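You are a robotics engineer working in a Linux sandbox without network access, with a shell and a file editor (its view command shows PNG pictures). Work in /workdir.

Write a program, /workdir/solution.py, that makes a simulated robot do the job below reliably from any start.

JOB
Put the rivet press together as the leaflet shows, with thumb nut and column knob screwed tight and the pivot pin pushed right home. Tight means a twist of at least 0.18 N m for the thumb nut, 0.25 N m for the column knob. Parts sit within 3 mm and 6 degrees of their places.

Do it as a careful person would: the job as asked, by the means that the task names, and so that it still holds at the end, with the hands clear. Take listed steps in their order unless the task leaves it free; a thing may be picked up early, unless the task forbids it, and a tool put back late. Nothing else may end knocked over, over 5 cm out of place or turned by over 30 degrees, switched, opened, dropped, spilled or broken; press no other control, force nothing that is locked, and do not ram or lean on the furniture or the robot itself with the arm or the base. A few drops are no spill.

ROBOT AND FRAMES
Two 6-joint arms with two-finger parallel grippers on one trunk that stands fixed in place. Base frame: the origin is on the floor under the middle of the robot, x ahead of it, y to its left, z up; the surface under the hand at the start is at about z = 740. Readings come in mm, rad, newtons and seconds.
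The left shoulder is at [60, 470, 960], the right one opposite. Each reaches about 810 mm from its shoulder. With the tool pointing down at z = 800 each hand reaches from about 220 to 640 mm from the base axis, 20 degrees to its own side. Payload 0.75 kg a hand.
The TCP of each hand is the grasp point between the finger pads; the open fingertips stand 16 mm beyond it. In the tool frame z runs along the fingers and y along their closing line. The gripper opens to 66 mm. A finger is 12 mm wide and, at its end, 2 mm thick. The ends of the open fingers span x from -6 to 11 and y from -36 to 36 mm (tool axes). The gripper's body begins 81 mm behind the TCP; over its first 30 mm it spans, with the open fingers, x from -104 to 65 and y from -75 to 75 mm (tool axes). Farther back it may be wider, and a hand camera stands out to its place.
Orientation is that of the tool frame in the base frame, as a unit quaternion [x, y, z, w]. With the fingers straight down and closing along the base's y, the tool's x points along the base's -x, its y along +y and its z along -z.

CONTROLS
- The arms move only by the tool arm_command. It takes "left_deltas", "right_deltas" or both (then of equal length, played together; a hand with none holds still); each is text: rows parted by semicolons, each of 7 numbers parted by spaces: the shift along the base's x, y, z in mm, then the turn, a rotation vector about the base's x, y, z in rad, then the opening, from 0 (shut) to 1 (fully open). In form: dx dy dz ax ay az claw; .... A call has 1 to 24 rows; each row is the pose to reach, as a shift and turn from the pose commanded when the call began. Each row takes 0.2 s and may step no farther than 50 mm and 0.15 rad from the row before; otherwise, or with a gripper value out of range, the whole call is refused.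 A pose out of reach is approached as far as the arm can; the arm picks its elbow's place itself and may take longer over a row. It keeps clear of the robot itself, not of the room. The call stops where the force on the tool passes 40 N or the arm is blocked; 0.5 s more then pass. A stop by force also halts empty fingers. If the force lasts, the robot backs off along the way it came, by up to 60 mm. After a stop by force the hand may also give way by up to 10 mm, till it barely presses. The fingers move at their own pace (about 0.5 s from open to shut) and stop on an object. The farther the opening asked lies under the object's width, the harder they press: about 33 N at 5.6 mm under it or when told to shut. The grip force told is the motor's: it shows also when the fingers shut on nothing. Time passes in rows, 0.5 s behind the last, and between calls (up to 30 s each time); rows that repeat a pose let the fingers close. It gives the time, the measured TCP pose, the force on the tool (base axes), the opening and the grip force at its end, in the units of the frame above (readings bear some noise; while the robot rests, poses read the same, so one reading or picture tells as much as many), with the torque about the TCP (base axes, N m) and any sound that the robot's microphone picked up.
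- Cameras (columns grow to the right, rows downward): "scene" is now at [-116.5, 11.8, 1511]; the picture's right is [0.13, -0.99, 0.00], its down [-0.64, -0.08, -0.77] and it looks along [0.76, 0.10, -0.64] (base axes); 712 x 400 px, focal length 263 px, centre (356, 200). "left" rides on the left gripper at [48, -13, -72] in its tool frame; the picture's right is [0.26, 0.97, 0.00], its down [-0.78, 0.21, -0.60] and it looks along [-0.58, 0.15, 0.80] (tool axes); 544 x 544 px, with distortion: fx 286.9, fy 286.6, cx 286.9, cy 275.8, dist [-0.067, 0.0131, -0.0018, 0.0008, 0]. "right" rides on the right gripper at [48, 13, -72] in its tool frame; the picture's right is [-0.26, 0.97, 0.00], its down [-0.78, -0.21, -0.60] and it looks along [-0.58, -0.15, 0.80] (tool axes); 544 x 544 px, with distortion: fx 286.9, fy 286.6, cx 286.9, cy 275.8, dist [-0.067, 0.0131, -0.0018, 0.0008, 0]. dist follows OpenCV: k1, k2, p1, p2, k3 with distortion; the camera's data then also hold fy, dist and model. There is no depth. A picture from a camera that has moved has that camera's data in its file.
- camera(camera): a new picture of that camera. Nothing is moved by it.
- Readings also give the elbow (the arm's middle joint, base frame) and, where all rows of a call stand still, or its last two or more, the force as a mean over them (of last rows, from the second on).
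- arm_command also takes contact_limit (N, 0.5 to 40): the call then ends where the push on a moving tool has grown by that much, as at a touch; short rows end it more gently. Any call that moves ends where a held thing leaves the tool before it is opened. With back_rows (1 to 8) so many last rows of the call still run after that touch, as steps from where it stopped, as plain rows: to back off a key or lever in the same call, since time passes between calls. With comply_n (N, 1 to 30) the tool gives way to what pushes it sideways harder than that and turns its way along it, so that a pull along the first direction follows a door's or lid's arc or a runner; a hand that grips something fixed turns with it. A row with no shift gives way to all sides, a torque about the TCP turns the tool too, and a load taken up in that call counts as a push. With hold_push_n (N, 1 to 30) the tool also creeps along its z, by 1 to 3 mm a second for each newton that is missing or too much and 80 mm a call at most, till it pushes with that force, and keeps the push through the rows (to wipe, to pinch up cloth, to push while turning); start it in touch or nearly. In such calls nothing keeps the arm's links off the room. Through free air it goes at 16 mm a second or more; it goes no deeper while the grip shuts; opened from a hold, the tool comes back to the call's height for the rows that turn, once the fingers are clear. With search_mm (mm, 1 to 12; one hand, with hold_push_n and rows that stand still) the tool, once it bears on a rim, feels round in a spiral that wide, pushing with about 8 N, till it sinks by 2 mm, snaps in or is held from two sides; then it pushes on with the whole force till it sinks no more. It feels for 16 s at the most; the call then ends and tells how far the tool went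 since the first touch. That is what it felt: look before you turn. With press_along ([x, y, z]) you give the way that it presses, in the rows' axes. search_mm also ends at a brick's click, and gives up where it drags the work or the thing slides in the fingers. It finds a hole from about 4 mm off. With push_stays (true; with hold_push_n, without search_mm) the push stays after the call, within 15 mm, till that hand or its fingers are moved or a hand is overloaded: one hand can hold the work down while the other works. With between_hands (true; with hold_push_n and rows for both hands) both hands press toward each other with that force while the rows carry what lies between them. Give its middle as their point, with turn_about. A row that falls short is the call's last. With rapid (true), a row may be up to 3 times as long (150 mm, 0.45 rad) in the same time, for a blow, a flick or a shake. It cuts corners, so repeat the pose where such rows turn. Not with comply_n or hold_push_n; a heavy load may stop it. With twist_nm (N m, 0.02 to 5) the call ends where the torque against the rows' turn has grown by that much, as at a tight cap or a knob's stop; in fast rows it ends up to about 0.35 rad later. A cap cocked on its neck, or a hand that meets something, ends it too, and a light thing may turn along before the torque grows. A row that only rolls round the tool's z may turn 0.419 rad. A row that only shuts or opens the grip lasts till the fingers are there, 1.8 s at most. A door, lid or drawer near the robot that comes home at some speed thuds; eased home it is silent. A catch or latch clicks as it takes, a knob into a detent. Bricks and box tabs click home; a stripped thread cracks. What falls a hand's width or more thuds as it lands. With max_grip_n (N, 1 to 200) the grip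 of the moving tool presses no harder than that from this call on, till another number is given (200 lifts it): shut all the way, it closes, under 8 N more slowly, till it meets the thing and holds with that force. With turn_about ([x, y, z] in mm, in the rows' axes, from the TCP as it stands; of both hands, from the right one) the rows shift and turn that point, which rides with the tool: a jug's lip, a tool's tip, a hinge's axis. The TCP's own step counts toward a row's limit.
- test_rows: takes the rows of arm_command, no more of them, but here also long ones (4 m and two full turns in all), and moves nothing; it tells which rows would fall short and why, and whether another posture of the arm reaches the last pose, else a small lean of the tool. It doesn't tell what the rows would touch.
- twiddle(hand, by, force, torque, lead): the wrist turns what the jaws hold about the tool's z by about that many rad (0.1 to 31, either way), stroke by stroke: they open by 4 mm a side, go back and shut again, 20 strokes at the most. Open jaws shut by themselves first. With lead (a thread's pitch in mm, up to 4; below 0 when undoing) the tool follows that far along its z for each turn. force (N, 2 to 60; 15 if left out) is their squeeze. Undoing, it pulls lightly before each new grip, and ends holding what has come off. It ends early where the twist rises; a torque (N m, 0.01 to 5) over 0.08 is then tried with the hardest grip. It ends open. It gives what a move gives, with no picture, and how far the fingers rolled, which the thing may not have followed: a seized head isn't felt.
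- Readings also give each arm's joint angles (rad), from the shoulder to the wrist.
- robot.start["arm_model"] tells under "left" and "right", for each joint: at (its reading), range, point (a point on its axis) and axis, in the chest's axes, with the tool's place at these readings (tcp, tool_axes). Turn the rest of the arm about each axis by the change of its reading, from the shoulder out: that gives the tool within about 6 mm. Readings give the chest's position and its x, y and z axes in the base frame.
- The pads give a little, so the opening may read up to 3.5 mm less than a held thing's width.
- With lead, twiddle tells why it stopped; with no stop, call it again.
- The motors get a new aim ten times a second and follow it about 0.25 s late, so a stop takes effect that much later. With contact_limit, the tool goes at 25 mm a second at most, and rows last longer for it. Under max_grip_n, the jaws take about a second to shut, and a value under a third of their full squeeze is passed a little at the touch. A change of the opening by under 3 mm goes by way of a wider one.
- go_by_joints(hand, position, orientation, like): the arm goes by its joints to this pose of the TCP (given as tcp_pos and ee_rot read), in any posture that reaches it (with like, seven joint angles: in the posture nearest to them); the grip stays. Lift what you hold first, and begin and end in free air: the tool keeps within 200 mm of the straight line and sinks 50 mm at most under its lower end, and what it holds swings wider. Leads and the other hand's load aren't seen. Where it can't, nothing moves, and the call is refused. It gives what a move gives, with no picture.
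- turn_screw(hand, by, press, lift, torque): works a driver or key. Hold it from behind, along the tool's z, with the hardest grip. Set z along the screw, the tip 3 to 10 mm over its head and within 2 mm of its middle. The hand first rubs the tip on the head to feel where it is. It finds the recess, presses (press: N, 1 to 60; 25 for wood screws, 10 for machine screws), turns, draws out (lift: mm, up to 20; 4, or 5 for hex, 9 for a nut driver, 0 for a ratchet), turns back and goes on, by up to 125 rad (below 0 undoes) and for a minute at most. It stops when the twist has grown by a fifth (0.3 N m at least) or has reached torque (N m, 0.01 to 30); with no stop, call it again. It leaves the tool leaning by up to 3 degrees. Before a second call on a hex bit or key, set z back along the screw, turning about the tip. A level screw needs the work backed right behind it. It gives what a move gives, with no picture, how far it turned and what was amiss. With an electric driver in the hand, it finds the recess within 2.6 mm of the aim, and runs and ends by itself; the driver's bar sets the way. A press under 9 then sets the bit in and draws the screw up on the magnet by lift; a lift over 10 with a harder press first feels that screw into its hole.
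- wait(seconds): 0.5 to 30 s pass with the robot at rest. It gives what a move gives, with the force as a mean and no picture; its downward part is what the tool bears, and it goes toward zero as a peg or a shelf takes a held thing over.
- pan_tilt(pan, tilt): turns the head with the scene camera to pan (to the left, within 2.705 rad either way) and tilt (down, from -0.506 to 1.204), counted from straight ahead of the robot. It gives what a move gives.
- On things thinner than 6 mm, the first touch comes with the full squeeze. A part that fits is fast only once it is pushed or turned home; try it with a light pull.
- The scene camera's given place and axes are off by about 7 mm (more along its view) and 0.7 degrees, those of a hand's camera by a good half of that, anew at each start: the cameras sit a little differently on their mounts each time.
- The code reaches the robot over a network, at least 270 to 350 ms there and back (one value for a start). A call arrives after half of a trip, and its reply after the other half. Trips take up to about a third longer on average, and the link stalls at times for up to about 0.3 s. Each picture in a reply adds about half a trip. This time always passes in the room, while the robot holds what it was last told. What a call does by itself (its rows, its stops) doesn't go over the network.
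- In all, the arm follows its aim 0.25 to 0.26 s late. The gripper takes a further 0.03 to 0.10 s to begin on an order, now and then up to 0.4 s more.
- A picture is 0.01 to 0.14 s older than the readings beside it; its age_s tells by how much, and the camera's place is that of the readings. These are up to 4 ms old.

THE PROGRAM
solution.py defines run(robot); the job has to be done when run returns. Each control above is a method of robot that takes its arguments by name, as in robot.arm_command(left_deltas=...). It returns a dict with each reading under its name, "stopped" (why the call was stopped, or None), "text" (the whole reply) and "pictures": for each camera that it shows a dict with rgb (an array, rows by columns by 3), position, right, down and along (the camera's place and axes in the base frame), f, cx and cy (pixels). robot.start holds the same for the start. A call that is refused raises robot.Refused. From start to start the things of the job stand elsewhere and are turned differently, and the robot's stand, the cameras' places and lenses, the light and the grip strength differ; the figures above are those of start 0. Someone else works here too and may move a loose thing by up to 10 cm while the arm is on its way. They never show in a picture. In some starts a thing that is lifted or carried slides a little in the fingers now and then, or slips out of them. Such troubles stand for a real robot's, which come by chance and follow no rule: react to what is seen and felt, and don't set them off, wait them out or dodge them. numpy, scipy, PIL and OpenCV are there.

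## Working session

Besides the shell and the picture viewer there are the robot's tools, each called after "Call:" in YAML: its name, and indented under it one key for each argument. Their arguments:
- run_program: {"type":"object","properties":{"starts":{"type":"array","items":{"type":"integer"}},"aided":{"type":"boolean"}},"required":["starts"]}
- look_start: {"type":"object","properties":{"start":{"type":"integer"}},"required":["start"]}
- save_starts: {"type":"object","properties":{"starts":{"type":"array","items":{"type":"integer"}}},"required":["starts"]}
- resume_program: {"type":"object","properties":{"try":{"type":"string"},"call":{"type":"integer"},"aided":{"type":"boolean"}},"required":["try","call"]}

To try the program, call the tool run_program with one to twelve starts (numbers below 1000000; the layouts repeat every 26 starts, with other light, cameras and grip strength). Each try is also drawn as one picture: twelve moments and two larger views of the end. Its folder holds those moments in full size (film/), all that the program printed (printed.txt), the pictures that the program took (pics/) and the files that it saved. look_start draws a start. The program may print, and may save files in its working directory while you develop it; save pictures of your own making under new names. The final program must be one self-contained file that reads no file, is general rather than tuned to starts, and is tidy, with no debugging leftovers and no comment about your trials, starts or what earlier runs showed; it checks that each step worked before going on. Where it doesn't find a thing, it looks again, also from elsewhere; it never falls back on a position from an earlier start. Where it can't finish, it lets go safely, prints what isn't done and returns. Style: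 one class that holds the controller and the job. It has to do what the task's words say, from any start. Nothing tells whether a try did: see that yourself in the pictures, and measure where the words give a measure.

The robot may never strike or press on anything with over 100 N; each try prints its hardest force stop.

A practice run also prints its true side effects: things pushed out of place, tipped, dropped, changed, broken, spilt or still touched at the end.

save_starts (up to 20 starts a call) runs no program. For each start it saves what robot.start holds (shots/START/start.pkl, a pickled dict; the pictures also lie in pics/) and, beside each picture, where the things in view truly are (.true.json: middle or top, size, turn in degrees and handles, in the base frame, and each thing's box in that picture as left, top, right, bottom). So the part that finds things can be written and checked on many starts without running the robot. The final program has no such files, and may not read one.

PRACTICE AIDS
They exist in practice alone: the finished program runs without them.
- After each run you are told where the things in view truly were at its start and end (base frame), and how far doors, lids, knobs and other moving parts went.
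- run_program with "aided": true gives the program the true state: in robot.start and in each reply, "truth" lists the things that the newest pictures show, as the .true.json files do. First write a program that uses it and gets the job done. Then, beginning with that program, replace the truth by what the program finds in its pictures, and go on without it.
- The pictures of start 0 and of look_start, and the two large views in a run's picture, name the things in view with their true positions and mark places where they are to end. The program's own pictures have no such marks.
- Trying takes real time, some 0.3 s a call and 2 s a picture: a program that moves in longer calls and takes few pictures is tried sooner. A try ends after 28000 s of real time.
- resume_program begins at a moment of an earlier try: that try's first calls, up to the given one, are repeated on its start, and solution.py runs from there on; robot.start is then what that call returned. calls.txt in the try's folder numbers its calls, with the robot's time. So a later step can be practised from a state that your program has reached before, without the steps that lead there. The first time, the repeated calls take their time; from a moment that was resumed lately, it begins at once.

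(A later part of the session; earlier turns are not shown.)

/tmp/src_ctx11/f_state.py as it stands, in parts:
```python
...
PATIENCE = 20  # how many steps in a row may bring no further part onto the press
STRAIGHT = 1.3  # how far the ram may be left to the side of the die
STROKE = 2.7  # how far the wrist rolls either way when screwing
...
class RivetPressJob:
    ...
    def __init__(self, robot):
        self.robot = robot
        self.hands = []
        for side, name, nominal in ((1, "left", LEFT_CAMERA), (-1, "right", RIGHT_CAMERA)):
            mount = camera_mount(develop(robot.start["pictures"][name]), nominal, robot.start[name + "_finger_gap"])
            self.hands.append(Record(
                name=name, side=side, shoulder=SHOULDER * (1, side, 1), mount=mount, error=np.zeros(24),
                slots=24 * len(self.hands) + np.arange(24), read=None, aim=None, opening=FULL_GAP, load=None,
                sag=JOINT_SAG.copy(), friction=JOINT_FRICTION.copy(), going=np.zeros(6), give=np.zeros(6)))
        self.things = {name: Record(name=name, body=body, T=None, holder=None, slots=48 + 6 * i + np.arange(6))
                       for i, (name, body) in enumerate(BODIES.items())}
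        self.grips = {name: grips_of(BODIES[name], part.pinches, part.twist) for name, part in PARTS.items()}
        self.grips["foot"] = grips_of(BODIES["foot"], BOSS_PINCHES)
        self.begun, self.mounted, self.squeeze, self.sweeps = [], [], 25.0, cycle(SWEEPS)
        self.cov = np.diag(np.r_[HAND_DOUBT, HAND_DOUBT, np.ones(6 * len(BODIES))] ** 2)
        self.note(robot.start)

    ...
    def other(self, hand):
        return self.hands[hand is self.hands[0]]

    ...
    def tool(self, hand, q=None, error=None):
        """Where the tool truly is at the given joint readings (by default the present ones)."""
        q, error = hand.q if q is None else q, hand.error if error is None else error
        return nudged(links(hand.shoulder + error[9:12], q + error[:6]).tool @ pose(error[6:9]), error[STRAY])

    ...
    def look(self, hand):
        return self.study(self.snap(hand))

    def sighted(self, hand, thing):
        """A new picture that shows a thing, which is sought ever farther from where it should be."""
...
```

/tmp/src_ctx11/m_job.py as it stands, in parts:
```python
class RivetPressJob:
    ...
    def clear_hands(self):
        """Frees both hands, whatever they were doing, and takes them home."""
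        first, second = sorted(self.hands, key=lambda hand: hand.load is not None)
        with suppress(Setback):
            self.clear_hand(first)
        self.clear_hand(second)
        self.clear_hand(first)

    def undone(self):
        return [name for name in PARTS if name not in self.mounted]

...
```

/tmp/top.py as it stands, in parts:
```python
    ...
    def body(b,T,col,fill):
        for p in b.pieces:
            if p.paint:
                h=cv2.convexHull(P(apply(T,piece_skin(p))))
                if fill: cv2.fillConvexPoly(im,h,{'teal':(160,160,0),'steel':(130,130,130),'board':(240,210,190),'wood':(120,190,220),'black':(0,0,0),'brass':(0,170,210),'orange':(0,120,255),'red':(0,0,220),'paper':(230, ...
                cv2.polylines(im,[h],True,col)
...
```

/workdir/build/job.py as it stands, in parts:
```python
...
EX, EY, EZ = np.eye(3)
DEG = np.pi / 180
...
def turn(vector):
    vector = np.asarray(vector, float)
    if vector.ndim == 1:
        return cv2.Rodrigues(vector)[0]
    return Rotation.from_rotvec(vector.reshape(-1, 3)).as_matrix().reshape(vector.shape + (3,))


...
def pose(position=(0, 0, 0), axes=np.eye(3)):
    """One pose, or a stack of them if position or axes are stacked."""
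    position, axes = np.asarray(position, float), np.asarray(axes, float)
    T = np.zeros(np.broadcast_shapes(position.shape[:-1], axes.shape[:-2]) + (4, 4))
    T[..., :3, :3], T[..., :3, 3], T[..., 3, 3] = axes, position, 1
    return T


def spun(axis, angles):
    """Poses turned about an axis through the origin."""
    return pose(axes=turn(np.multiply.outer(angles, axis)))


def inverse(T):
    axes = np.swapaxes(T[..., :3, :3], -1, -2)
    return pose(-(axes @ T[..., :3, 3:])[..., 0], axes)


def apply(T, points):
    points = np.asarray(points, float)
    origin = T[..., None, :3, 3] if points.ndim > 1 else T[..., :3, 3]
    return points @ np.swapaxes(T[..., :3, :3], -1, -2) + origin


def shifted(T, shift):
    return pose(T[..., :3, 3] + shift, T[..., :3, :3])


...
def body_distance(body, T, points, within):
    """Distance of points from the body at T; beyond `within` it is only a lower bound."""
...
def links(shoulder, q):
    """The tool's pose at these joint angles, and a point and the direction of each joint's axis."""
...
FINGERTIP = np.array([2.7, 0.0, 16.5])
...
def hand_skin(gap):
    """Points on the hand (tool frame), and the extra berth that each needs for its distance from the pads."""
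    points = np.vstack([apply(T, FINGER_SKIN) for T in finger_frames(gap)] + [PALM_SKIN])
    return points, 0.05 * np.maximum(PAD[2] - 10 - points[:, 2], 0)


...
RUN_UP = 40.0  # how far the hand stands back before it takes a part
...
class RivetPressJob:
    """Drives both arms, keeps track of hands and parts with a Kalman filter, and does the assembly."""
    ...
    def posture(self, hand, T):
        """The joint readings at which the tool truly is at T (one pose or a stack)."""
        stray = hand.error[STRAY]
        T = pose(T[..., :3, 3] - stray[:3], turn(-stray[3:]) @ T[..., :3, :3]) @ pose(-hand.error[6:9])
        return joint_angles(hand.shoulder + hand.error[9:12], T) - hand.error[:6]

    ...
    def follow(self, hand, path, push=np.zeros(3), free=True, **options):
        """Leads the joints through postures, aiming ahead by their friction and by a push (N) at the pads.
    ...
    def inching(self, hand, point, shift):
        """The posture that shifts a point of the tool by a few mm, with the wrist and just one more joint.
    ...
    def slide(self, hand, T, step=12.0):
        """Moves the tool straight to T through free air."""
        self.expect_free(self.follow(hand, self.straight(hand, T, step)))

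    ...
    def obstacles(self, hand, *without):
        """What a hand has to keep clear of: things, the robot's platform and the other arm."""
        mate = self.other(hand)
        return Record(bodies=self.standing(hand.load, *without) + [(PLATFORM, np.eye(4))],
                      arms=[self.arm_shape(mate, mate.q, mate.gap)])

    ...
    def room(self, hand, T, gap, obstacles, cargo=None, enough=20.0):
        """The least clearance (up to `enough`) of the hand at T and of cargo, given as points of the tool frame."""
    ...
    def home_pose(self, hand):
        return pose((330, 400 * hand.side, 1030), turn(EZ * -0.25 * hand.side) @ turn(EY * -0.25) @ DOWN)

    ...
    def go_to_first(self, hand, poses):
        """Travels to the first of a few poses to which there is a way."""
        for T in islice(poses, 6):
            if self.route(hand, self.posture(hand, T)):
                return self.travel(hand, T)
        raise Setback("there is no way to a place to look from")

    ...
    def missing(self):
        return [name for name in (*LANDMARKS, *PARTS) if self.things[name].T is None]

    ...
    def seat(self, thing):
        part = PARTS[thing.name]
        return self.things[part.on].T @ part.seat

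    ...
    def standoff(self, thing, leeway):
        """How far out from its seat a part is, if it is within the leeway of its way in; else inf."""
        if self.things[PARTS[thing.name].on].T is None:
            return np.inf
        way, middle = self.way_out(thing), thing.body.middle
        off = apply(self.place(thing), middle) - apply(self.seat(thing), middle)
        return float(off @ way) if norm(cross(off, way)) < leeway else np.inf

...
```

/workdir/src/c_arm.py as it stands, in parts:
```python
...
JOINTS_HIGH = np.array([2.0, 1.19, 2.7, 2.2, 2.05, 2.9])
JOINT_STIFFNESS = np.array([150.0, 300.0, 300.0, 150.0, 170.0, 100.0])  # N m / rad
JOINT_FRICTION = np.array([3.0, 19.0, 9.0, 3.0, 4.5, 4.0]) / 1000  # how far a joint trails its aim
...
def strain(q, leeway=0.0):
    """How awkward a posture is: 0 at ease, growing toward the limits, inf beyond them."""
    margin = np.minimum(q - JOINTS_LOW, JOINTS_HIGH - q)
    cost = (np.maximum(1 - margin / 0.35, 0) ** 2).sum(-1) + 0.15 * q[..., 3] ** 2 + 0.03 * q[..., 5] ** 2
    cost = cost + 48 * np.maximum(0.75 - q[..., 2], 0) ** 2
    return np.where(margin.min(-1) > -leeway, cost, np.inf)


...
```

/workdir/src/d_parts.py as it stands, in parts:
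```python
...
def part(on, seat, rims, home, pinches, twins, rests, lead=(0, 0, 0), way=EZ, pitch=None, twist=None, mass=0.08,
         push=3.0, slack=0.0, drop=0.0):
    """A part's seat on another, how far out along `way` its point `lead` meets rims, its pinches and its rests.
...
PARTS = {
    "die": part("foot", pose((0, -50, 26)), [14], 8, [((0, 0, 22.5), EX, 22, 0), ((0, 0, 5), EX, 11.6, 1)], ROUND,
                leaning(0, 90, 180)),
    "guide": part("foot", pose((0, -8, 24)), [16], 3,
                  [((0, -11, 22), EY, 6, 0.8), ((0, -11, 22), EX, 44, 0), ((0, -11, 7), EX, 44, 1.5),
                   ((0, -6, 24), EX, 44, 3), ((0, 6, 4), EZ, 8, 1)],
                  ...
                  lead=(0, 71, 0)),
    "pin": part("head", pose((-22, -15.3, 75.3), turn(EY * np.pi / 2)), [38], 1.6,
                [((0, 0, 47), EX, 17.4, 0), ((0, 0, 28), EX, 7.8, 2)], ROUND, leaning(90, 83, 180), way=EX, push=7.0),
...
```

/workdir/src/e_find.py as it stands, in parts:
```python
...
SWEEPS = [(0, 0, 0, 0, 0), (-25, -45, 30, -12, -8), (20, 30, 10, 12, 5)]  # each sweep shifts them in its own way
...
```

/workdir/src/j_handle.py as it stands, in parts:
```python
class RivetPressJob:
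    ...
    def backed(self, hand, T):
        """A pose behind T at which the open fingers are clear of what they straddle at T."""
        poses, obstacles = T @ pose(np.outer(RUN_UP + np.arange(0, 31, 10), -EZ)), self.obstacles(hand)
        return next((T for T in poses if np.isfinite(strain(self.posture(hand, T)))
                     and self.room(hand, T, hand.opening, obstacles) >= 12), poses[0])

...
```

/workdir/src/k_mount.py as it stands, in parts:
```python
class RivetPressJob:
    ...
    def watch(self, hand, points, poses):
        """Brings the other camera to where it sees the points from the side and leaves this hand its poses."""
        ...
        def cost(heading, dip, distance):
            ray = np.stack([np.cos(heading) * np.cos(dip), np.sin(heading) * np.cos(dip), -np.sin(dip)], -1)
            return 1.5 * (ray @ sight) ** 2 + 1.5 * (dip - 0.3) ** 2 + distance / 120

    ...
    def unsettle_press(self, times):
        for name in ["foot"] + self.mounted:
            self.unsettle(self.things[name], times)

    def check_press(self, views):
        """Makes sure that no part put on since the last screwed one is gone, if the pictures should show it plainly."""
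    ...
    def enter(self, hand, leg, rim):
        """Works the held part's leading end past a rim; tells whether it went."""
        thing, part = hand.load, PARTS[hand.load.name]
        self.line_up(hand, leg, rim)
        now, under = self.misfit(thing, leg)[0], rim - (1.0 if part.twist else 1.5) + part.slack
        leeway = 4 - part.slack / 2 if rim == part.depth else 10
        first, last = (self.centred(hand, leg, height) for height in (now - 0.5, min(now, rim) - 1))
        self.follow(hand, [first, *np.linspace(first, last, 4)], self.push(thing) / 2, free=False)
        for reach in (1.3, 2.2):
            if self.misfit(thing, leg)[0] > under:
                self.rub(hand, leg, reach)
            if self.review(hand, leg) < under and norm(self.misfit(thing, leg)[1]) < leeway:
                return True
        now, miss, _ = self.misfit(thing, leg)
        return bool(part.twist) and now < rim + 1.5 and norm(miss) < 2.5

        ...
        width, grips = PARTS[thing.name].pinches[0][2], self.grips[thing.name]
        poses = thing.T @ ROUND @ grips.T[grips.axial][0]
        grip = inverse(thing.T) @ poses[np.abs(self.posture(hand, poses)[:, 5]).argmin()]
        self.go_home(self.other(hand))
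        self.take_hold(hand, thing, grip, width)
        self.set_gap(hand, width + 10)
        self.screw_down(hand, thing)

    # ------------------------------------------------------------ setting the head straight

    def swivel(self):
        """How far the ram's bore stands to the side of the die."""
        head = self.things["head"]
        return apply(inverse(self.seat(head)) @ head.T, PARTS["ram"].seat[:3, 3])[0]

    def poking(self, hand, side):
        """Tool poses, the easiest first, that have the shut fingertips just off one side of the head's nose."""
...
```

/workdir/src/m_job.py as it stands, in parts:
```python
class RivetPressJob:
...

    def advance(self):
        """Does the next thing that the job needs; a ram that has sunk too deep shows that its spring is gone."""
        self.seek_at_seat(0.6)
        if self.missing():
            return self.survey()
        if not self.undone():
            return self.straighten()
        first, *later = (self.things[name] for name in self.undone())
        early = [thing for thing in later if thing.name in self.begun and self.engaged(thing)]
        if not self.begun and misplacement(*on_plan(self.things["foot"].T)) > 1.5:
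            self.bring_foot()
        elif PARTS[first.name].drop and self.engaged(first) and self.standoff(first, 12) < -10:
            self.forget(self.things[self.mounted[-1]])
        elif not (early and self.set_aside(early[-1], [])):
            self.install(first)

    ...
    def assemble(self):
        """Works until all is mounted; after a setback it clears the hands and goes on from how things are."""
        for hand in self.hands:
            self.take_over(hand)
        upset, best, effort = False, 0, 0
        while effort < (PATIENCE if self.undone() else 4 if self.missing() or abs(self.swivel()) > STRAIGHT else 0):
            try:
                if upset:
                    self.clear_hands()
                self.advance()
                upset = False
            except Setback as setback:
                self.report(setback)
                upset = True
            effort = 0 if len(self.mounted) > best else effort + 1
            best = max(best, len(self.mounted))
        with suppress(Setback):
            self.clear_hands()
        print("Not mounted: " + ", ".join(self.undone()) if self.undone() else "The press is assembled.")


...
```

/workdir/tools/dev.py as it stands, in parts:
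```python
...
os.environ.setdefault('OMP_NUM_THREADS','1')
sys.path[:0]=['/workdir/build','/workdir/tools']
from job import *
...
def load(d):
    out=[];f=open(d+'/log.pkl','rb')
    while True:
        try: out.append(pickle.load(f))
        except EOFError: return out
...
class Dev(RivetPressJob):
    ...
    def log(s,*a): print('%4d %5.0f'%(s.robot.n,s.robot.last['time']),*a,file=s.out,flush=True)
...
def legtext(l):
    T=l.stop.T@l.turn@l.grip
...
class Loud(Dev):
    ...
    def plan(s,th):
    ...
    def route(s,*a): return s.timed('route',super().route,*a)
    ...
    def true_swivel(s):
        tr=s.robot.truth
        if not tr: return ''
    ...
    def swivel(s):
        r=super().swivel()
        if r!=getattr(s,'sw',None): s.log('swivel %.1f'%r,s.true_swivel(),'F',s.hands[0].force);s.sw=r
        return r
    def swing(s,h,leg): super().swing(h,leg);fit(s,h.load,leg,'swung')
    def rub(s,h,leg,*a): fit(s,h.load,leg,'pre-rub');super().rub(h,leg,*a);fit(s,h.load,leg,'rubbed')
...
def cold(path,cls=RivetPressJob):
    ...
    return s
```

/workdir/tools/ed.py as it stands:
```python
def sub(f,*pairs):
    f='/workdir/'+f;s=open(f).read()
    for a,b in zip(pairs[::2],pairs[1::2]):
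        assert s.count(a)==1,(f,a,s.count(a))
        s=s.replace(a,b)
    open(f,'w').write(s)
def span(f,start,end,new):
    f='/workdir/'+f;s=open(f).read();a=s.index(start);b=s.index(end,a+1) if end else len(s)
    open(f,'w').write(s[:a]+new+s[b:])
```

```bash
cd /workdir && python3 - <<'E'
import pickle
s=pickle.load(open('shots/0/start.pkl','rb'))
for j in s['arm_model']['left']['joints'] if isinstance(s['arm_model']['left'],dict) and 'joints' in s['arm_model']['left'] else [s['arm_model']['left']]: print(j)
E
grep -n "strain(" src/*.py | cut -c1-170
```

```text
{'at': [0.91298, 0.33144, 0.0, 1.3446, 0.0, 1.48126, 0.91036], 'range': [[-3.05433, 3.05433], [-1.81514, 1.22173], [0.0, 0.0], [0.03491, 3.10669], [-3.05433, 3.05433], [-1.8326, 2.19911], [-3.05433, 3.05433]], 'point': [[60.0, 470.0, -48.0], [60.0, 470.0, 0.0], [60.0, 470.0, 0.0], [154.1, 348.2, 264.3], [275.7, 190.8, 243.3], [336.5, 112.1, 232.8], [335.5, 113.4, 128.1]], 'axis': [[0.0, 0.0, -1.0], [0.7914, 0.6114, 0.0], [0.0, 0.0, 0.0], [0.7914, 0.6114, 0.0], [-0.608, 0.787, 0.105], [0.7914, 0.6114, -0.0001], [0.0096, -0.0123, 0.9999]], 'slides': [False, False, False, False, False, False, False], 'tcp': [334.7, 114.6, 33.1], 'tool_axes': [[-1.0, 0.0018, 0.0088], [0.0019, 0.9999, 0.0123], [-0.0088, 0.0123, -0.9999]]}
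src/c_arm.py:44:def strain(q, leeway=0.0):
src/g_move.py:191:        return list(options[np.isfinite(strain(options))][:1])
src/g_move.py:214:                if (all(np.isfinite(strain(q)) and self.room(hand, self.tool(hand, q), gap, obstacles, cargo) >= berth
src/g_move.py:223:        stops = self.route(hand, goal) if np.isfinite(strain(goal, 0.1)) else None
src/h_view.py:16:        costs = strain(self.posture(hand, poses)) + cost(*grid[:3]) + 0.5 * grid[3] ** 2
src/i_plan.py:67:            cost[k, able] = strain(q).max(0) + 0.5 * askew + toil
src/j_handle.py:33:        return path, clear and not weak(poses[-1]) and np.isfinite(strain(path)).all()
src/j_handle.py:38:        return next((T for T in poses if np.isfinite(strain(self.posture(hand, T)))
src/k_mount.py:256:        costs = strain(self.posture(hand, poses)) + heading ** 2 + (dip - 0.7) ** 2
src/l_drag.py:74:        costs = np.array([strain(self.posture(option, tools)).max(1) + 3 * (option is not hand)
src/m_job.py:50:            costs = strain(self.posture(hand, np.stack([tools, shifted(tools, RUN_UP * EZ)]))).max(0)
```

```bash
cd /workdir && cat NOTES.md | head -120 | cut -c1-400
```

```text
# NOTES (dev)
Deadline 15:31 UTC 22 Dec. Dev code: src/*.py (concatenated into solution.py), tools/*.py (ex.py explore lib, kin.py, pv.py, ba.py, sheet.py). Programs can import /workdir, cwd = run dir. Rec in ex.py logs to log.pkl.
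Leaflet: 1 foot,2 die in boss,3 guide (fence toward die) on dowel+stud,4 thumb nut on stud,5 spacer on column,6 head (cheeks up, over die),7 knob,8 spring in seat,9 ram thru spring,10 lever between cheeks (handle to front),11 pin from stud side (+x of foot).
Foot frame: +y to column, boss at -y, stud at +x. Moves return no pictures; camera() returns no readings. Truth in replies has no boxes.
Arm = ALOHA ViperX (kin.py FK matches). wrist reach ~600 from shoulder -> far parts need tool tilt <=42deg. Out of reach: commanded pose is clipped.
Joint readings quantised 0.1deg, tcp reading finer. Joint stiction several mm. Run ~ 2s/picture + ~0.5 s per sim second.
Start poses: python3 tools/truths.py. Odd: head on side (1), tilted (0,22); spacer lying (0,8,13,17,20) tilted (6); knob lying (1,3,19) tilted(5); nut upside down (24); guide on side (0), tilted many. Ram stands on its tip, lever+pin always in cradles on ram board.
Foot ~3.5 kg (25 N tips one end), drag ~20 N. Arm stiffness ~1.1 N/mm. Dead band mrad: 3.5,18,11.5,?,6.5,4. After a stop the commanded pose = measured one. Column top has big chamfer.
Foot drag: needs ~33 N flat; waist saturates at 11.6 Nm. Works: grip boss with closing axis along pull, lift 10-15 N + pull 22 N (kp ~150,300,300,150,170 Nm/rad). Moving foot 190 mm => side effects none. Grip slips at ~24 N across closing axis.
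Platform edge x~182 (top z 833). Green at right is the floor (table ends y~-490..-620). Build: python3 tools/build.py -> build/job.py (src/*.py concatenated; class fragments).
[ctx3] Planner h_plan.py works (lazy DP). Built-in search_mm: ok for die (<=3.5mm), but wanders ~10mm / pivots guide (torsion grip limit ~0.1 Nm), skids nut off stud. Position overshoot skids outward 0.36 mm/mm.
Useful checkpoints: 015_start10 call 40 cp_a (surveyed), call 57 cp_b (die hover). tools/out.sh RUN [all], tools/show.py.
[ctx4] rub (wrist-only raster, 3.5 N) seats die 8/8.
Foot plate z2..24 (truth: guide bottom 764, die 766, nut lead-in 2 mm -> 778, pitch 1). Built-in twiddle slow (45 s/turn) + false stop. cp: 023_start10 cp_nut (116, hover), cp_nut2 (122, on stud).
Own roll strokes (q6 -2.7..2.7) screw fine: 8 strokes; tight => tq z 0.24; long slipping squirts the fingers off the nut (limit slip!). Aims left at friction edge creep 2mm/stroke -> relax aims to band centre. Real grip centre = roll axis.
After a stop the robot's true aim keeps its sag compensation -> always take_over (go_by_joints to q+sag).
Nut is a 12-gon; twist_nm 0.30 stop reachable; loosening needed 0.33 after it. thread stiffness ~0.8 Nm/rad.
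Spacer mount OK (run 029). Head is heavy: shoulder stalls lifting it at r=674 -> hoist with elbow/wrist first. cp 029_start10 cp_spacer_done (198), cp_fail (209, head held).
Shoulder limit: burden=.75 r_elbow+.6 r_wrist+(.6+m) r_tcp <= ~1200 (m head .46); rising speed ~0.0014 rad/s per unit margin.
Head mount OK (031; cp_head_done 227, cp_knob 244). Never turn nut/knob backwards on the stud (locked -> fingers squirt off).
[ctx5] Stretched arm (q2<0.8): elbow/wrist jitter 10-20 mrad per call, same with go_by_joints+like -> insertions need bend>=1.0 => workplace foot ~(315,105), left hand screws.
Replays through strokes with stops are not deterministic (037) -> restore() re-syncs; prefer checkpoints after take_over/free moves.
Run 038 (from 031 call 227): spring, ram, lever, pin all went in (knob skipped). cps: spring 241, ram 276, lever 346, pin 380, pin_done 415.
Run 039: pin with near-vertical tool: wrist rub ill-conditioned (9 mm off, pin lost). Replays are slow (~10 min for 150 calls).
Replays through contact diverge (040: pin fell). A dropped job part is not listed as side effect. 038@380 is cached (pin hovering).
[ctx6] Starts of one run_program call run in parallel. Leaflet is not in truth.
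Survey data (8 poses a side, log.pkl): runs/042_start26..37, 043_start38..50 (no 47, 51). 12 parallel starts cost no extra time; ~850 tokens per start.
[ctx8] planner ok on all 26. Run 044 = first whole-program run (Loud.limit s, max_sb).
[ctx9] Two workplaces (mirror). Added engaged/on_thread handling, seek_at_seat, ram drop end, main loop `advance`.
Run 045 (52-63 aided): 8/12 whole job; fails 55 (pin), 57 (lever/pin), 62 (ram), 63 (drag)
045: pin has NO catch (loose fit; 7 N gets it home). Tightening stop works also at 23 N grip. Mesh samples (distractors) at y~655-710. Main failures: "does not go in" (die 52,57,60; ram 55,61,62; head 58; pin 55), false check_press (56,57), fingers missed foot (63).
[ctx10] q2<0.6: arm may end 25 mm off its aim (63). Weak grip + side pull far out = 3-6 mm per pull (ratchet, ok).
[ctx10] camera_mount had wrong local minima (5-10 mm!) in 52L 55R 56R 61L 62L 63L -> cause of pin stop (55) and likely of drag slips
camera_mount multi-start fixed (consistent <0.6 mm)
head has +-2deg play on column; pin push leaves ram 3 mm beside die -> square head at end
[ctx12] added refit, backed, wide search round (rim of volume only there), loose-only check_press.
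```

```bash
cd /workdir && python3 - <<'E'
import sys;sys.path[:0]=['/workdir/tools']
from ed import *
sub('src/c_arm.py','''JOINT_STIFFNESS =''','''JOINTS_SPARE = np.array([0.1, 0.025, 0.1, 0.1, 0.1, 0.1])  # how much farther they may go for a part that is hard to get
JOINT_STIFFNESS =''',
'''    """How awkward a posture is: 0 at ease, growing toward the limits, inf beyond them."""''',
'''    """How awkward a posture is: 0 at ease, growing toward the limits, high beyond them and inf beyond the leeway."""''',
'''    cost = cost + 48 * np.maximum(0.75 - q[..., 2], 0) ** 2
    return np.where(margin.min(-1) > -leeway, cost, np.inf)''',
'''    cost = cost + 48 * np.maximum(0.75 - q[..., 2], 0) ** 2 + (margin.min(-1) < 0) * (6 - 30 * margin.min(-1))
    return np.where((margin + leeway).min(-1) > 0, cost, np.inf)''')
sub('src/i_plan.py','''            cost[k, able] = strain(q).max(0) + 0.5 * askew + toil''','''            cost[k, able] = strain(q, JOINTS_SPARE * (stop.T is thing.T)).max(0) + 0.5 * askew + toil''')
sub('src/j_handle.py','np.isfinite(strain(path)).all()','np.isfinite(strain(path, JOINTS_SPARE)).all()',
'np.isfinite(strain(self.posture(hand, T)))\n','np.isfinite(strain(self.posture(hand, T), JOINTS_SPARE))\n')
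sub('src/k_mount.py','''leeway = 4 - part.slack / 2 if rim == part.depth else 10''','''leeway = 8 if len(part.rims) > 1 else 4 - part.slack / 2''')
E
python3 tools/build.py && python3 - <<'E'
import sys;sys.path[:0]=['/workdir/tools']
from dev import *
j=cold('047_start81/cp_survey390.pkl')
t=time.time();legs=j.plan(j.things['spacer']);print(time.time()-t,legs[0].cost,[legtext(l) for l in legs])
l=legs[0];th=j.things['spacer'];T=th.T@l.twin@l.grip
np.set_printoptions(precision=2)
print(j.posture(l.hand,T),j.posture(l.hand,T@pose(-RUN_UP*EZ)),j.posture(l.hand,j.backed(l.hand,T)))
E
```

```text
2374 lines
1.1407663822174072 13.83002790211322 ['l w36 ->(270,50) up0 tilt50', 'r w36 ->(373,-74) up0 tilt0']
[-0.36  1.11  0.86  0.4   0.27 -0.32] [-0.37  0.94  1.14  0.57  0.19 -0.5 ] [-0.37  0.94  1.14  0.57  0.19 -0.5 ]
```

```bash
cd /workdir && python3 - <<'E'
import sys;sys.path[:0]=['/workdir/tools']
from ed import *
s=open('/workdir/src/k_mount.py').read()
i=s.index('    # ------------------------------------------------------------ setting the head straight')
s=s[:i]+'''    # ------------------------------------------------------------ finishing with the fingertips

    def poking(self, hand, thing, point):
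        """Tool poses, the easiest first, that have the shut fingertips just off a point at one side of the head."""
        head, side = self.things["head"], np.sign(point[0])
        heading, dip, roll = np.mgrid[-30:31:30, 25:66:10, 0:360:30].reshape(3, -1) * DEG
        poses = (head.T @ pose(point + 10 * side * EX) @ spun(EZ, heading) @ spun(EY, -side * (np.pi / 2 + dip))
                 @ spun(EZ, roll) @ pose(-FINGERTIP))
        costs = strain(self.posture(hand, poses)) + heading ** 2 + (dip - 0.7) ** 2
        around, beside = self.obstacles(hand), self.obstacles(hand, thing)
        for i in np.argsort(costs)[:np.isfinite(costs).sum()]:
            if (self.room(hand, poses[i], 0, around) > 5
                    and self.room(hand, shifted(poses[i], -10 * side * head.T[:3, 0]), 0, beside) > 8):
                yield poses[i]

    def poke(self, thing, point, watched, lack, forces):
        """Pushes a thing at a point of the head's frame, one short step for each force, as long as lack() is over 0."""
        hand, inward = self.hands[int(point[0] > 0)], -np.sign(point[0]) * self.things["head"].T[:3, 0]
        self.clear_hands()
        hand.opening = 0
        self.go_to_first(hand, (shifted(T, -25 * inward) for T in self.poking(hand, thing, point)))
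        away = self.tool(hand)
        poised = shifted(away, 25 * inward)
        self.watch(hand, watched, [poised])
        self.sighted(hand, thing)
        self.slide(hand, poised, 5)
        for force in forces:
            self.unsettle_press(0.2)
            self.check_press([self.look(self.other(hand)), self.look(hand)])
            if lack() <= 0:
                break
            air = body_distance(thing.body, thing.T, apply(self.tool(hand), hand_skin(0)[0]), 20).min()
            way = air - 1 if air > 3 else max(air, 0) + min(lack() + 0.6, 1.5)
            q = self.inching(hand, apply(self.tool(hand), FINGERTIP), way * inward)
            self.follow(hand, np.linspace(hand.q, q, 4)[1:], force * (air <= 3) * inward, free=False)
        self.slide(hand, away, 5)
        self.unsettle_press(0.5)
        self.check_press([self.look(self.other(hand)), self.sighted(hand, thing)])

    def push_pin_home(self):
        """Presses on the pin's head, since the fingers that held it may have met the cheek before it did."""
        pin = self.things["pin"]
        for _ in range(2):
            self.poke(pin, apply(PARTS["pin"].seat, 54 * EZ), apply(pin.T, pin.body.point[pin.body.point[:, 2] > 37]),
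                      lambda: 1, (0, 0, 4, 6))
            if self.standoff(pin, 20) < RIGHT_HOME:
                break
        self.pin_pushed = True

    def swivel(self):
        """How far the ram's bore stands to the side of the die."""
        head = self.things["head"]
        return apply(inverse(self.seat(head)) @ head.T, PARTS["ram"].seat[:3, 3])[0]

    def straighten(self):
        """Nudges the head, which the push on the pin swivels within its play, back over the die."""
        head, side = self.things["head"], np.sign(self.swivel())
        nose = apply(head.T, np.mgrid[-19:20:38, -74:-20:13, -40:41:20].reshape(3, -1).T)
        self.poke(head, np.array([side * 18, -55, 19]), nose, lambda: side * self.swivel() - STRAIGHT / 2,
                  0.7 * np.arange(-2, 7).clip(0))
'''
open('/workdir/src/k_mount.py','w').write(s)
sub('src/d_parts.py','turn(EY * np.pi / 2)), [38], 1.6,','turn(EY * np.pi / 2)), [38], 3.2,')
sub('src/f_state.py','''STRAIGHT = 1.3''','''RIGHT_HOME = 1.0  # how far the pin may seem to stand out
STRAIGHT = 1.3''','''        self.begun, self.mounted, self.squeeze, self.sweeps = [], [], 25.0, cycle(SWEEPS)''','''        self.begun, self.mounted, self.pin_pushed, self.squeeze, self.sweeps = [], [], False, 25.0, cycle(SWEEPS)''')
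sub('src/m_job.py','''        if not self.undone():
            return self.straighten()
''','''        if not self.undone():
            return self.straighten() if self.pin_pushed else self.push_pin_home()
        self.pin_pushed = False
''','''    def advance(self):''','''    def wanting(self):
        """What is still to be done, in words; nothing if the job is done."""
        if self.undone() or self.missing():
            return "not mounted: " + ", ".join(self.undone()) if self.undone() else "the boards are not in sight"
        if not self.pin_pushed:
            return "the pin is not pushed right home"
        return "the ram is not over the die" if abs(self.swivel()) > STRAIGHT else ""

    def advance(self):''',
'''        while effort < (PATIENCE if self.undone() else 4 if self.missing() or abs(self.swivel()) > STRAIGHT else 0):''','''        while self.wanting() and effort < (PATIENCE if self.undone() else 6):''',
'''        print("Not mounted: " + ", ".join(self.undone()) if self.undone() else "The press is assembled.")''','''        print("Not finished, " + self.wanting() if self.wanting() else "The press is assembled.")''')
E
python3 tools/build.py && python3 tools/lint.py | grep -v "unused local"; ls runs/047_start78/*.pkl; cat src/e_find.py
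```

```text
2400 lines
unused {'solid', 'ys', 'zs'}
unknown attrs set() unused methods {'cost', 'worth', 'weak', 'refined', 'assemble', '__init__', 'nearness', 'sights_at'}
runs/047_start78/cp_die.pkl
runs/047_start78/cp_die_done.pkl
runs/047_start78/cp_guide.pkl
runs/047_start78/cp_guide_done.pkl
runs/047_start78/cp_head.pkl
runs/047_start78/cp_head_done.pkl
runs/047_start78/cp_knob.pkl
runs/047_start78/cp_knob_done.pkl
runs/047_start78/cp_lever.pkl
runs/047_start78/cp_lever_done.pkl
runs/047_start78/cp_pin.pkl
runs/047_start78/cp_pin_done.pkl
runs/047_start78/cp_ram.pkl
runs/047_start78/cp_ram_done.pkl
runs/047_start78/cp_sb205.pkl
runs/047_start78/cp_sb297.pkl
runs/047_start78/cp_sb378.pkl
runs/047_start78/cp_sb507.pkl
runs/047_start78/cp_sb666.pkl
runs/047_start78/cp_sb706.pkl
runs/047_start78/cp_spacer.pkl
runs/047_start78/cp_spacer_done.pkl
runs/047_start78/cp_spring.pkl
runs/047_start78/cp_spring_done.pkl
runs/047_start78/cp_survey121.pkl
runs/047_start78/cp_survey244.pkl
runs/047_start78/cp_survey339.pkl
runs/047_start78/cp_survey39.pkl
runs/047_start78/cp_survey414.pkl
runs/047_start78/cp_survey704.pkl
runs/047_start78/cp_survey743.pkl
runs/047_start78/cp_thumbnut.pkl
runs/047_start78/cp_thumbnut_done.pkl
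runs/047_start78/log.pkl
from d_parts import *


# ---------------------------------------------------------------- finding things

# Each paint's lightness, redness, blueness and amount of detail, set against the table's: means and spreads.
PAINTS = {
    "table": [(0, 0, 0, 0), (0.14, 0.03, 0.04, 0.4)],
    "board": [(-0.06, -0.2, 0.28, 0.1), (0.14, 0.03, 0.03, 0.5)],
    "wood": [(-0.15, 0, -0.04, 1.6), (0.37, 0.07, 0.1, 0.6)],
    "paper": [(0.1, -0.08, 0.12, 1.2), (0.45, 0.12, 0.05, 0.9)],
    "teal": [(-0.45, -0.6, 0.23, 0.8), (0.35, 0.16, 0.05, 0.7)],
    "red": [(-0.4, 0.7, 0.21, 1.2), (0.25, 0.2, 0.06, 0.6)],
    "orange": [(-0.2, 0.32, -0.33, 1.4), (0.3, 0.08, 0.18, 0.7)],
    "brass": [(-0.1, 0, -0.35, 1.9), (0.38, 0.09, 0.17, 0.4)],
    "black": [(-0.65, -0.18, 0.26, 1.3), (0.4, 0.06, 0.06, 0.8)],
    "steel": [(0, -0.12, 0.17, 1.5), (0.4, 0.08, 0.1, 0.8)],
}
# The space over the table in which things are sought, as a grid of cells.
CELL, CORNER, CELLS = 4.0, np.array([190.0, -580.0, TABLE + 2]), (170, 310, 34)
PROBES = 70
# From where each hand surveys its half of the table: x, outward y, z, and yaw and pitch in degrees.
SURVEY = [(400, 400, 990, 25, -5), (400, 410, 960, -30, 15), (420, 480, 1010, -90, 0), (550, 460, 960, -90, 15),
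          (450, 260, 1010, -90, 30), (400, 130, 960, -20, -20), (400, 110, 960, 0, 15), (550, 210, 1010, 90, 30)]
SWEEPS = [(0, 0, 0, 0, 0), (-25, -45, 30, -12, -8), (20, 30, 10, 12, 5)]  # each sweep shifts them in its own way
# Rounds of a search: the merit that is enough, how many places and turns are tried, and whether tipped poses are.
ROUNDS = [(0.8, 1, 2, False), (0.73, 3, 2, False), (0.66, 2, 8, False), (0.66, 7, 1, False), (0.75, 30, 1, False),
          (0.56, 3, 2, True)]


def paint_numbers(body):
    return np.array([list(PAINTS).index(piece.paint or "table") for piece in body.pieces])


def tints(view):
    """Lightness, redness, blueness and amount of detail of a picture at half its size, as logarithms."""
    red, green, blue = np.log(cv2.GaussianBlur(np.float32(view.rgb), (0, 0), 0.7)[::2, ::2] + 8).transpose(2, 0, 1)
    detail = cv2.GaussianBlur(np.sqrt(view.tensor[..., 0] + view.tensor[..., 2]), (0, 0), 2.0)[::2, ::2]
    return np.dstack([(red + green + blue) / 3, red - green, blue - green, np.log(detail + 2)])


def backdrop(view, standing):
    """The paint and the point that each pixel of the half-size picture would show, were nothing else there."""
    height, width = view.clear.shape
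    eye, rays = view.T[:3, 3], rays_of(view, np.mgrid[:height:2, :width:2][::-1].transpose(1, 2, 0))
    depth, paint = (TABLE - eye[2]) / np.minimum(rays[..., 2], -0.01), np.zeros(rays.shape[:2], int)
    for body, T in standing:
        near = np.nonzero(np.linalg.norm(cross(unit(rays), apply(T, body.middle) - eye), axis=2) < body.radius)
        hit, owner = first_hit(body, apply(inverse(T), eye), rays[near] @ T[:3, :3])
        front = tuple(index[hit < depth[near]] for index in near)
        paint[front], depth[front] = paint_numbers(body)[owner[hit < depth[near]]], hit[hit < depth[near]]
    return paint, eye + rays * depth[..., None]


def table_tint(views):
    """The commonest tint in the middle of the table."""
    samples = []
    for view in views:
        x, y, _ = backdrop(view, [])[1].transpose(2, 0, 1)
        samples.append(tints(view)[view.clear[::2, ::2] & (x > 220) & (x < 690) & (np.abs(y) < 450)][::7])
    samples = np.vstack(samples)
    return np.median(samples[np.abs(samples - np.median(samples, 0))[:, 1:3].max(1) < 0.08], 0)


def paint_volume(views, standing):
    """For each paint and cell, how far (-1 to 1) the pictures speak for that paint, not for the known backdrop."""
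    total = np.zeros((CELLS[2], CELLS[0], CELLS[1], len(PAINTS)), np.float32)
    for view in views:
        tint = tints(view) - view.hand.table_tint.astype(np.float32)
        misfit = np.dstack([(((tint - mean) / spread) ** 2).sum(2) / 2 + np.log(spread).sum()
                            for mean, spread in np.float32(list(PAINTS.values()))]).clip(max=3)
        paint, points = backdrop(view, standing)
        evidence = np.tanh((np.take_along_axis(misfit, paint[..., None], 2) - misfit) / 4)
        evidence[..., 0] = 1
        nearness = np.minimum(380 / np.linalg.norm(points - view.T[:3, 3], axis=2), 1) ** 3
        evidence *= (nearness * view.clear[::2, ::2])[..., None]
        K = np.array([[view.f[0], 0, view.centre[0]], [0, view.f[1], view.centre[1]], [0, 0, 2]]) @ view.T[:3, :3].T
        for level, layer in enumerate(total):
            corner = CORNER + level * CELL * EZ
            warp = K @ np.c_[CELL * EY, CELL * EX, corner - view.T[:3, 3]]
            layer += cv2.warpPerspective(evidence * (points[..., 2:] < corner[2] + 2), warp, CELLS[1::-1],
                                         flags=cv2.INTER_LINEAR | cv2.WARP_INVERSE_MAP)
    return np.ascontiguousarray((100 * total / (total[..., :1] + 0.7)).transpose(3, 0, 1, 2), np.int16)


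def probes(body):
    """Points in and around a body, with the paint of the nearest piece; those inside come first."""
    around = 6 + 0.05 * body.radius
    points = body.middle + np.random.default_rng(0).uniform(-1, 1, (60000, 3)) * (body.bounds.half + 2 * around)
    distances = np.array([piece_distance(p, points) if p.paint else np.full(len(points), np.inf) for p in body.pieces])
    inside = np.flatnonzero(distances.min(0) < 0)[:PROBES]
    outside = np.flatnonzero(np.abs(distances.min(0) - 1.5 * around) < around / 2)[:PROBES]
    chosen = np.r_[inside, outside]
    return Record(points=points[chosen], paint=paint_numbers(body)[distances.argmin(0)[chosen]])


def paint_scores(volume, probe, T, lifts):
    """How well the paints fit a body turned and raised like T, for each lift (in cells) and each column of cells."""
    sums = np.zeros((2, lifts) + CELLS[:2], np.int16)
    steps = np.rint((apply(T, probe.points) - 2 * EZ) / CELL).astype(int)
    for i, ((x, y, z), paint) in enumerate(zip(steps, probe.paint)):
        if 0 <= z <= CELLS[2] - lifts:
            source = volume[paint, z:z + lifts, max(x, 0):CELLS[0] + min(x, 0), max(y, 0):CELLS[1] + min(y, 0)]
            sums[i // PROBES, :, max(-x, 0):CELLS[0] - max(x, 0), max(-y, 0):CELLS[1] - max(y, 0)] += source
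    return sums[0] - sums[1] // 2


def paint_score(volume, probe, T):
    """How well (up to about 1) the paints fit a body at T."""
    x, y, z = np.clip(np.rint((apply(T, probe.points) - CORNER) / CELL).astype(int), (0, 0, -1), np.add(CELLS, -1)).T
    return float((volume[probe.paint, z, x, y] * (z >= 0)) @ np.repeat([1, -0.5], PROBES)) / (100 * PROBES)


def likely_poses(volume, body, probe, rests, lifts, places, count):
    """At each of the places where the paints stand out most, the best few unlike turns of each way to rest.

    The cluttered ends of the table count only in a wide search.
    """
    maps = [np.array([paint_scores(volume, probe, T, lifts).max(0) for T in turns]) for turns in rests]
    best = np.max([scores.max(0) for scores in maps], 0)
    reach = int((body.radius + 25) / CELL)
    ring = cv2.circle(np.zeros((2 * reach + 1,) * 2, np.uint8), (reach, reach), reach, 1)
    best -= cv2.dilate(best, ring).clip(0) // 2
    if places < 10:
        best[:, :15] = best[:, -15:] = -9999
    for _ in range(places):
        x, y = np.unravel_index(best.argmax(), best.shape)
        best[max(x - 9, 0):x + 10, max(y - 9, 0):y + 10] = -9999
        x, y = max(x - 3, 0), max(y - 3, 0)
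        for turns, scores in zip(rests, maps):
            near = scores[:, x:x + 7, y:y + 7].copy()
            for _ in range(min(len(turns), count)):
                k, dx, dy = np.unravel_index(near.argmax(), near.shape)
                near[np.abs(turns[:, :3, :3] - turns[k, :3, :3]).max((1, 2)) < 0.6] = -9999
                yield shifted(turns[k], CORNER - 2 * EZ + CELL * np.c_[np.tile((x + dx, y + dy), (lifts, 1)), :lifts])


def air_under(body, T, others):
    """How far a body at T is from touching the table or another thing."""
    skin = apply(T, body.skin)
    return max(min([skin[:, 2].min() - TABLE] + [body_distance(*other, skin, 30).min() for other in others]), 0)


def rests_of(name, tipped):
    """The ways in which a thing may lie on the table, each at all turns; if `tipped`, also leaning on something."""
    body, yaws = BODIES[name], np.arange(24) * 15 * DEG
    if name not in PARTS:
        return [resting(body, EZ, yaws if name != "leaflet" else np.arange(-3, 4) * 5 * DEG)]
    ups = list(PARTS[name].rests)
    if tipped:
        ups += [aligning(EZ, up) @ turn(25 * DEG * axis) @ EZ for up in ups for axis in (EX, -EX, EY, -EY)]
    return [resting(body, up, yaws[:1] if len(PARTS[name].twins) > 20 and abs(up[2]) > 0.99 else yaws) for up in ups]


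def overlap(body, T, other, place):
    """The share of a body's surface that lies inside another body or right at it."""
    return (body_distance(other, place, apply(T, body.skin), 1) < -1).mean()


def telling_views(views, body, T, others, count):
    """The views that show most of a body."""
    def worth(view):
        points = apply(T, body.point[::len(body.point) // 30 + 1])
        pixels, depth = project(view, points)
        shown = in_sight(view, pixels, depth)
        shown[shown] = in_the_open(view.T[:3, 3], points[shown], others, view.screens)
        return shown.mean() ** 2 / max(norm(points.mean(0) - view.T[:3, 3]), 250)

    return sorted(views, key=worth, reverse=True)[:count]
```

```bash
cd /workdir && cat > /tmp/k1.py <<'E'
import sys;sys.path[:0]=['/workdir/tools']
from dev import *
for f in sorted(glob.glob('/workdir/runs/04[67]_*/cp_pin_done.pkl')):
    j=cold(f.split('runs/')[1]);pin=j.things['pin'];h=j.hands[1];L=j.hands[0]
    for k in j.hands: k.q=j.posture(k,j.home_pose(k));k.read=links(k.shoulder,k.q).tool;k.gap=30;k.load=None
    h.opening=0;h.gap=0
    pt=apply(PARTS['pin'].seat,54*EZ);inward=-j.things['head'].T[:3,0]
    P=list(islice(j.poking(h,pin,pt),6));ok=[j.route(h,j.posture(h,shifted(T,-25*inward))) is not None for T in P]
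    T=P[ok.index(True)];q=j.posture(h,T);h.q=j.posture(h,shifted(T,-25*inward))
    got=[]
    j.go_to_first=lambda hand,poses: got.append(next(T for T in islice(poses,6) if j.route(hand,j.posture(hand,T))))
    j.watch(h,apply(pin.T,pin.body.point[pin.body.point[:,2]>37]),[T])
    cam=apply(inverse(j.things['head'].T),(got[0]@L.mount)[:3,3])-pt
    R=(inverse(j.things['head'].T)@T)[:3,:3]
    h.q=q;dq=j.inching(h,apply(T,FINGERTIP),1.5*inward)-q
    print(f.split('/')[-2],ok.index(True),'q',q,'z',R[:,2],'y',R[:,1],'cam',cam.round(),'dq',dq*1000,(pin.body.point[:,2]>37).sum())
E
python3 /tmp/k1.py
```

```text
046_start64 0 q [0.5 0.2 2.  0.9 1.  0.1] z [-0.7  0.  -0.7] y [-0.6  0.5  0.6] cam [-124.   93.   84.] dq [ 0.   4.1  0.  11.5  3.5 -8.7] 68
046_start65 0 q [0.5 0.3 2.  1.  1.1 0.1] z [-0.7  0.  -0.7] y [-0.6  0.5  0.6] cam [-121.   97.   84.] dq [ 4.   0.   0.   1.9 -3.2  1.9] 68
046_start66 0 q [ 1.2  0.5  1.5  0.1  0.6 -0.1] z [-0.6 -0.  -0.8] y [-0. -1. -0.] cam [ -21. -180.  107.] dq [ 0.   1.8  0.   1.2 -9.1 -1.1] 68
046_start67 0 q [1.1 0.5 1.4 0.3 0.7 0.2] z [-0.6 -0.  -0.8] y [-0.4 -0.9  0.3] cam [  79. -188.   30.] dq [ 0.   1.8  0.   5.7 -8.6 -4.9] 68
046_start68 0 q [1.2 0.5 1.5 0.  0.6 0.2] z [-0.6  0.  -0.8] y [ 0. -1.  0.] cam [  46. -218.  131.] dq [ 0.   1.9  0.  -2.3 -9.1  2. ] 68
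046_start69 0 q [1.1 0.5 1.5 0.1 0.6 0.2] z [-0.6 -0.  -0.8] y [-0.4 -0.9  0.3] cam [ -30. -180.  106.] dq [ 0.   1.8  0.   3.1 -8.9 -2.7] 68
046_start70 0 q [0.5 0.3 1.9 0.9 1.1 0.1] z [-0.7 -0.  -0.7] y [-0.6  0.5  0.6] cam [-113.  105.   84.] dq [ 3.9  0.   0.   1.5 -2.7  2.1] 68
046_start72 0 q [ 0.6  0.2  2.   0.8  0.9 -0.2] z [-0.6 -0.  -0.8] y [-0.8 -0.   0.6] cam [-128.  -86.   85.] dq [ 0.   2.7  0.  11.2  0.5 -8.3] 68
046_start74 0 q [ 1.1  0.6  1.3  0.4  0.7 -0.1] z [-0.6 -0.  -0.8] y [-0.4 -0.9  0.3] cam [   8. -224.  130.] dq [ 0.   1.8  0.   8.4 -7.3 -6.8] 68
046_start77 0 q [0.7 0.1 2.  0.8 0.7 0.1] z [-0.6  0.  -0.8] y [-0.8  0.   0.6] cam [-124.  -91.   86.] dq [  0.    2.6   0.   13.3  -1.5 -11.1] 68
047_start100 0 q [ 1.   0.6  1.3  0.4  0.7 -0.1] z [-0.6  0.  -0.8] y [-0.4 -0.9  0.3] cam [  10. -224.  131.] dq [ 0.   1.8  0.   8.1 -7.4 -6.5] 68
047_start101 0 q [ 0.6  0.2  2.   0.8  0.9 -0.2] z [-0.6 -0.  -0.8] y [-0.8 -0.   0.6] cam [-122.  -94.   85.] dq [ 0.   2.9  0.  11.7  0.3 -8.9] 68
047_start102 0 q [0.6 0.2 2.  0.9 1.  0.1] z [-0.7 -0.  -0.7] y [-0.6  0.5  0.6] cam [-132.  -81.   85.] dq [ 0.   4.1  0.  11.8  3.2 -9.2] 68
047_start78 0 q [1.1 0.5 1.5 0.2 0.6 0.1] z [-0.6  0.  -0.8] y [-0.4 -0.9  0.3] cam [  81. -188.   30.] dq [ 0.   1.9  0.   6.2 -8.6 -5.4] 68
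047_start79 0 q [ 1.1  0.5  1.5  0.1  0.6 -0.1] z [-0.6 -0.  -0.8] y [ 0. -1. -0.] cam [  67. -193.   29.] dq [ 0.   1.9  0.   1.3 -9.2 -1.2] 68
047_start83 0 q [ 1.   0.4  1.5  0.4  0.6 -0.1] z [-0.6  0.  -0.8] y [-0.4 -0.9  0.3] cam [  23. -222.  130.] dq [ 0.   1.9  0.   9.4 -7.6 -8.2] 68
047_start88 0 q [ 1.2  0.5  1.4 -0.2  0.6  0.2] z [-0.6  0.  -0.8] y [-0. -1.  0.] cam [   6. -224.  130.] dq [ 0.   1.8  0.  -3.5 -8.9  3. ] 68
047_start89 0 q [1.1 0.5 1.4 0.2 0.6 0.1] z [-0.6 -0.  -0.8] y [-0.4 -0.9  0.3] cam [  76. -190.   29.] dq [ 0.   1.8  0.   5.9 -8.6 -5. ] 68
047_start93 0 q [1.1 0.5 1.4 0.3 0.7 0.2] z [-0.6  0.  -0.8] y [-0.4 -0.9  0.3] cam [  79. -188.   29.] dq [ 0.   1.8  0.   5.5 -8.5 -4.7] 68
047_start97 0 q [0.5 0.3 1.9 0.8 1.2 0. ] z [-0.7 -0.  -0.7] y [-0.6  0.5  0.6] cam [-111.   68.   69.] dq [ 3.8  0.   0.   1.4 -2.6  2.1] 68
047_start99 0 q [ 0.6  0.1  2.   0.7  0.9 -0.1] z [-0.6  0.  -0.8] y [-0.8 -0.   0.6] cam [-122.  -95.   84.] dq [ 0.   2.7  0.  11.6  0.3 -8.8] 68
```

```bash
cd /workdir && python3 - <<'E'
import sys;sys.path[:0]=['/workdir/tools']
from ed import *
sub('tools/dev.py','''    def swing(s,h,leg):''','''    def poke(s,th,point,watched,lack,forces):
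        def say(tag): s.log('POKE',th.name,tag,'out %.1f'%s.standoff(s.things['pin'],20),'sw %.1f'%RivetPressJob.swivel(s),s.true_swivel(),'F',s.hands[int(point[0]>0)].force)
        def l(): say('step air %.1f'%body_distance(th.body,th.T,apply(s.tool(s.hands[int(point[0]>0)]),hand_skin(0)[0]),20).min());return lack()
        say('begin');super().poke(th,point,watched,l,forces);say('end')
    def swing(s,h,leg):''',
'''        if r!=getattr(s,'sw',None): s.log('swivel %.1f'%r,s.true_swivel(),'F',s.hands[0].force);s.sw=r
''','')
E
cat solution.py
```

```text
import sys;sys.path[:0]=['/workdir/tools']
from dev import *
def run(robot):
    j=Loud(robot);j.limit=6000;j.max_sb=8;j.go()
```

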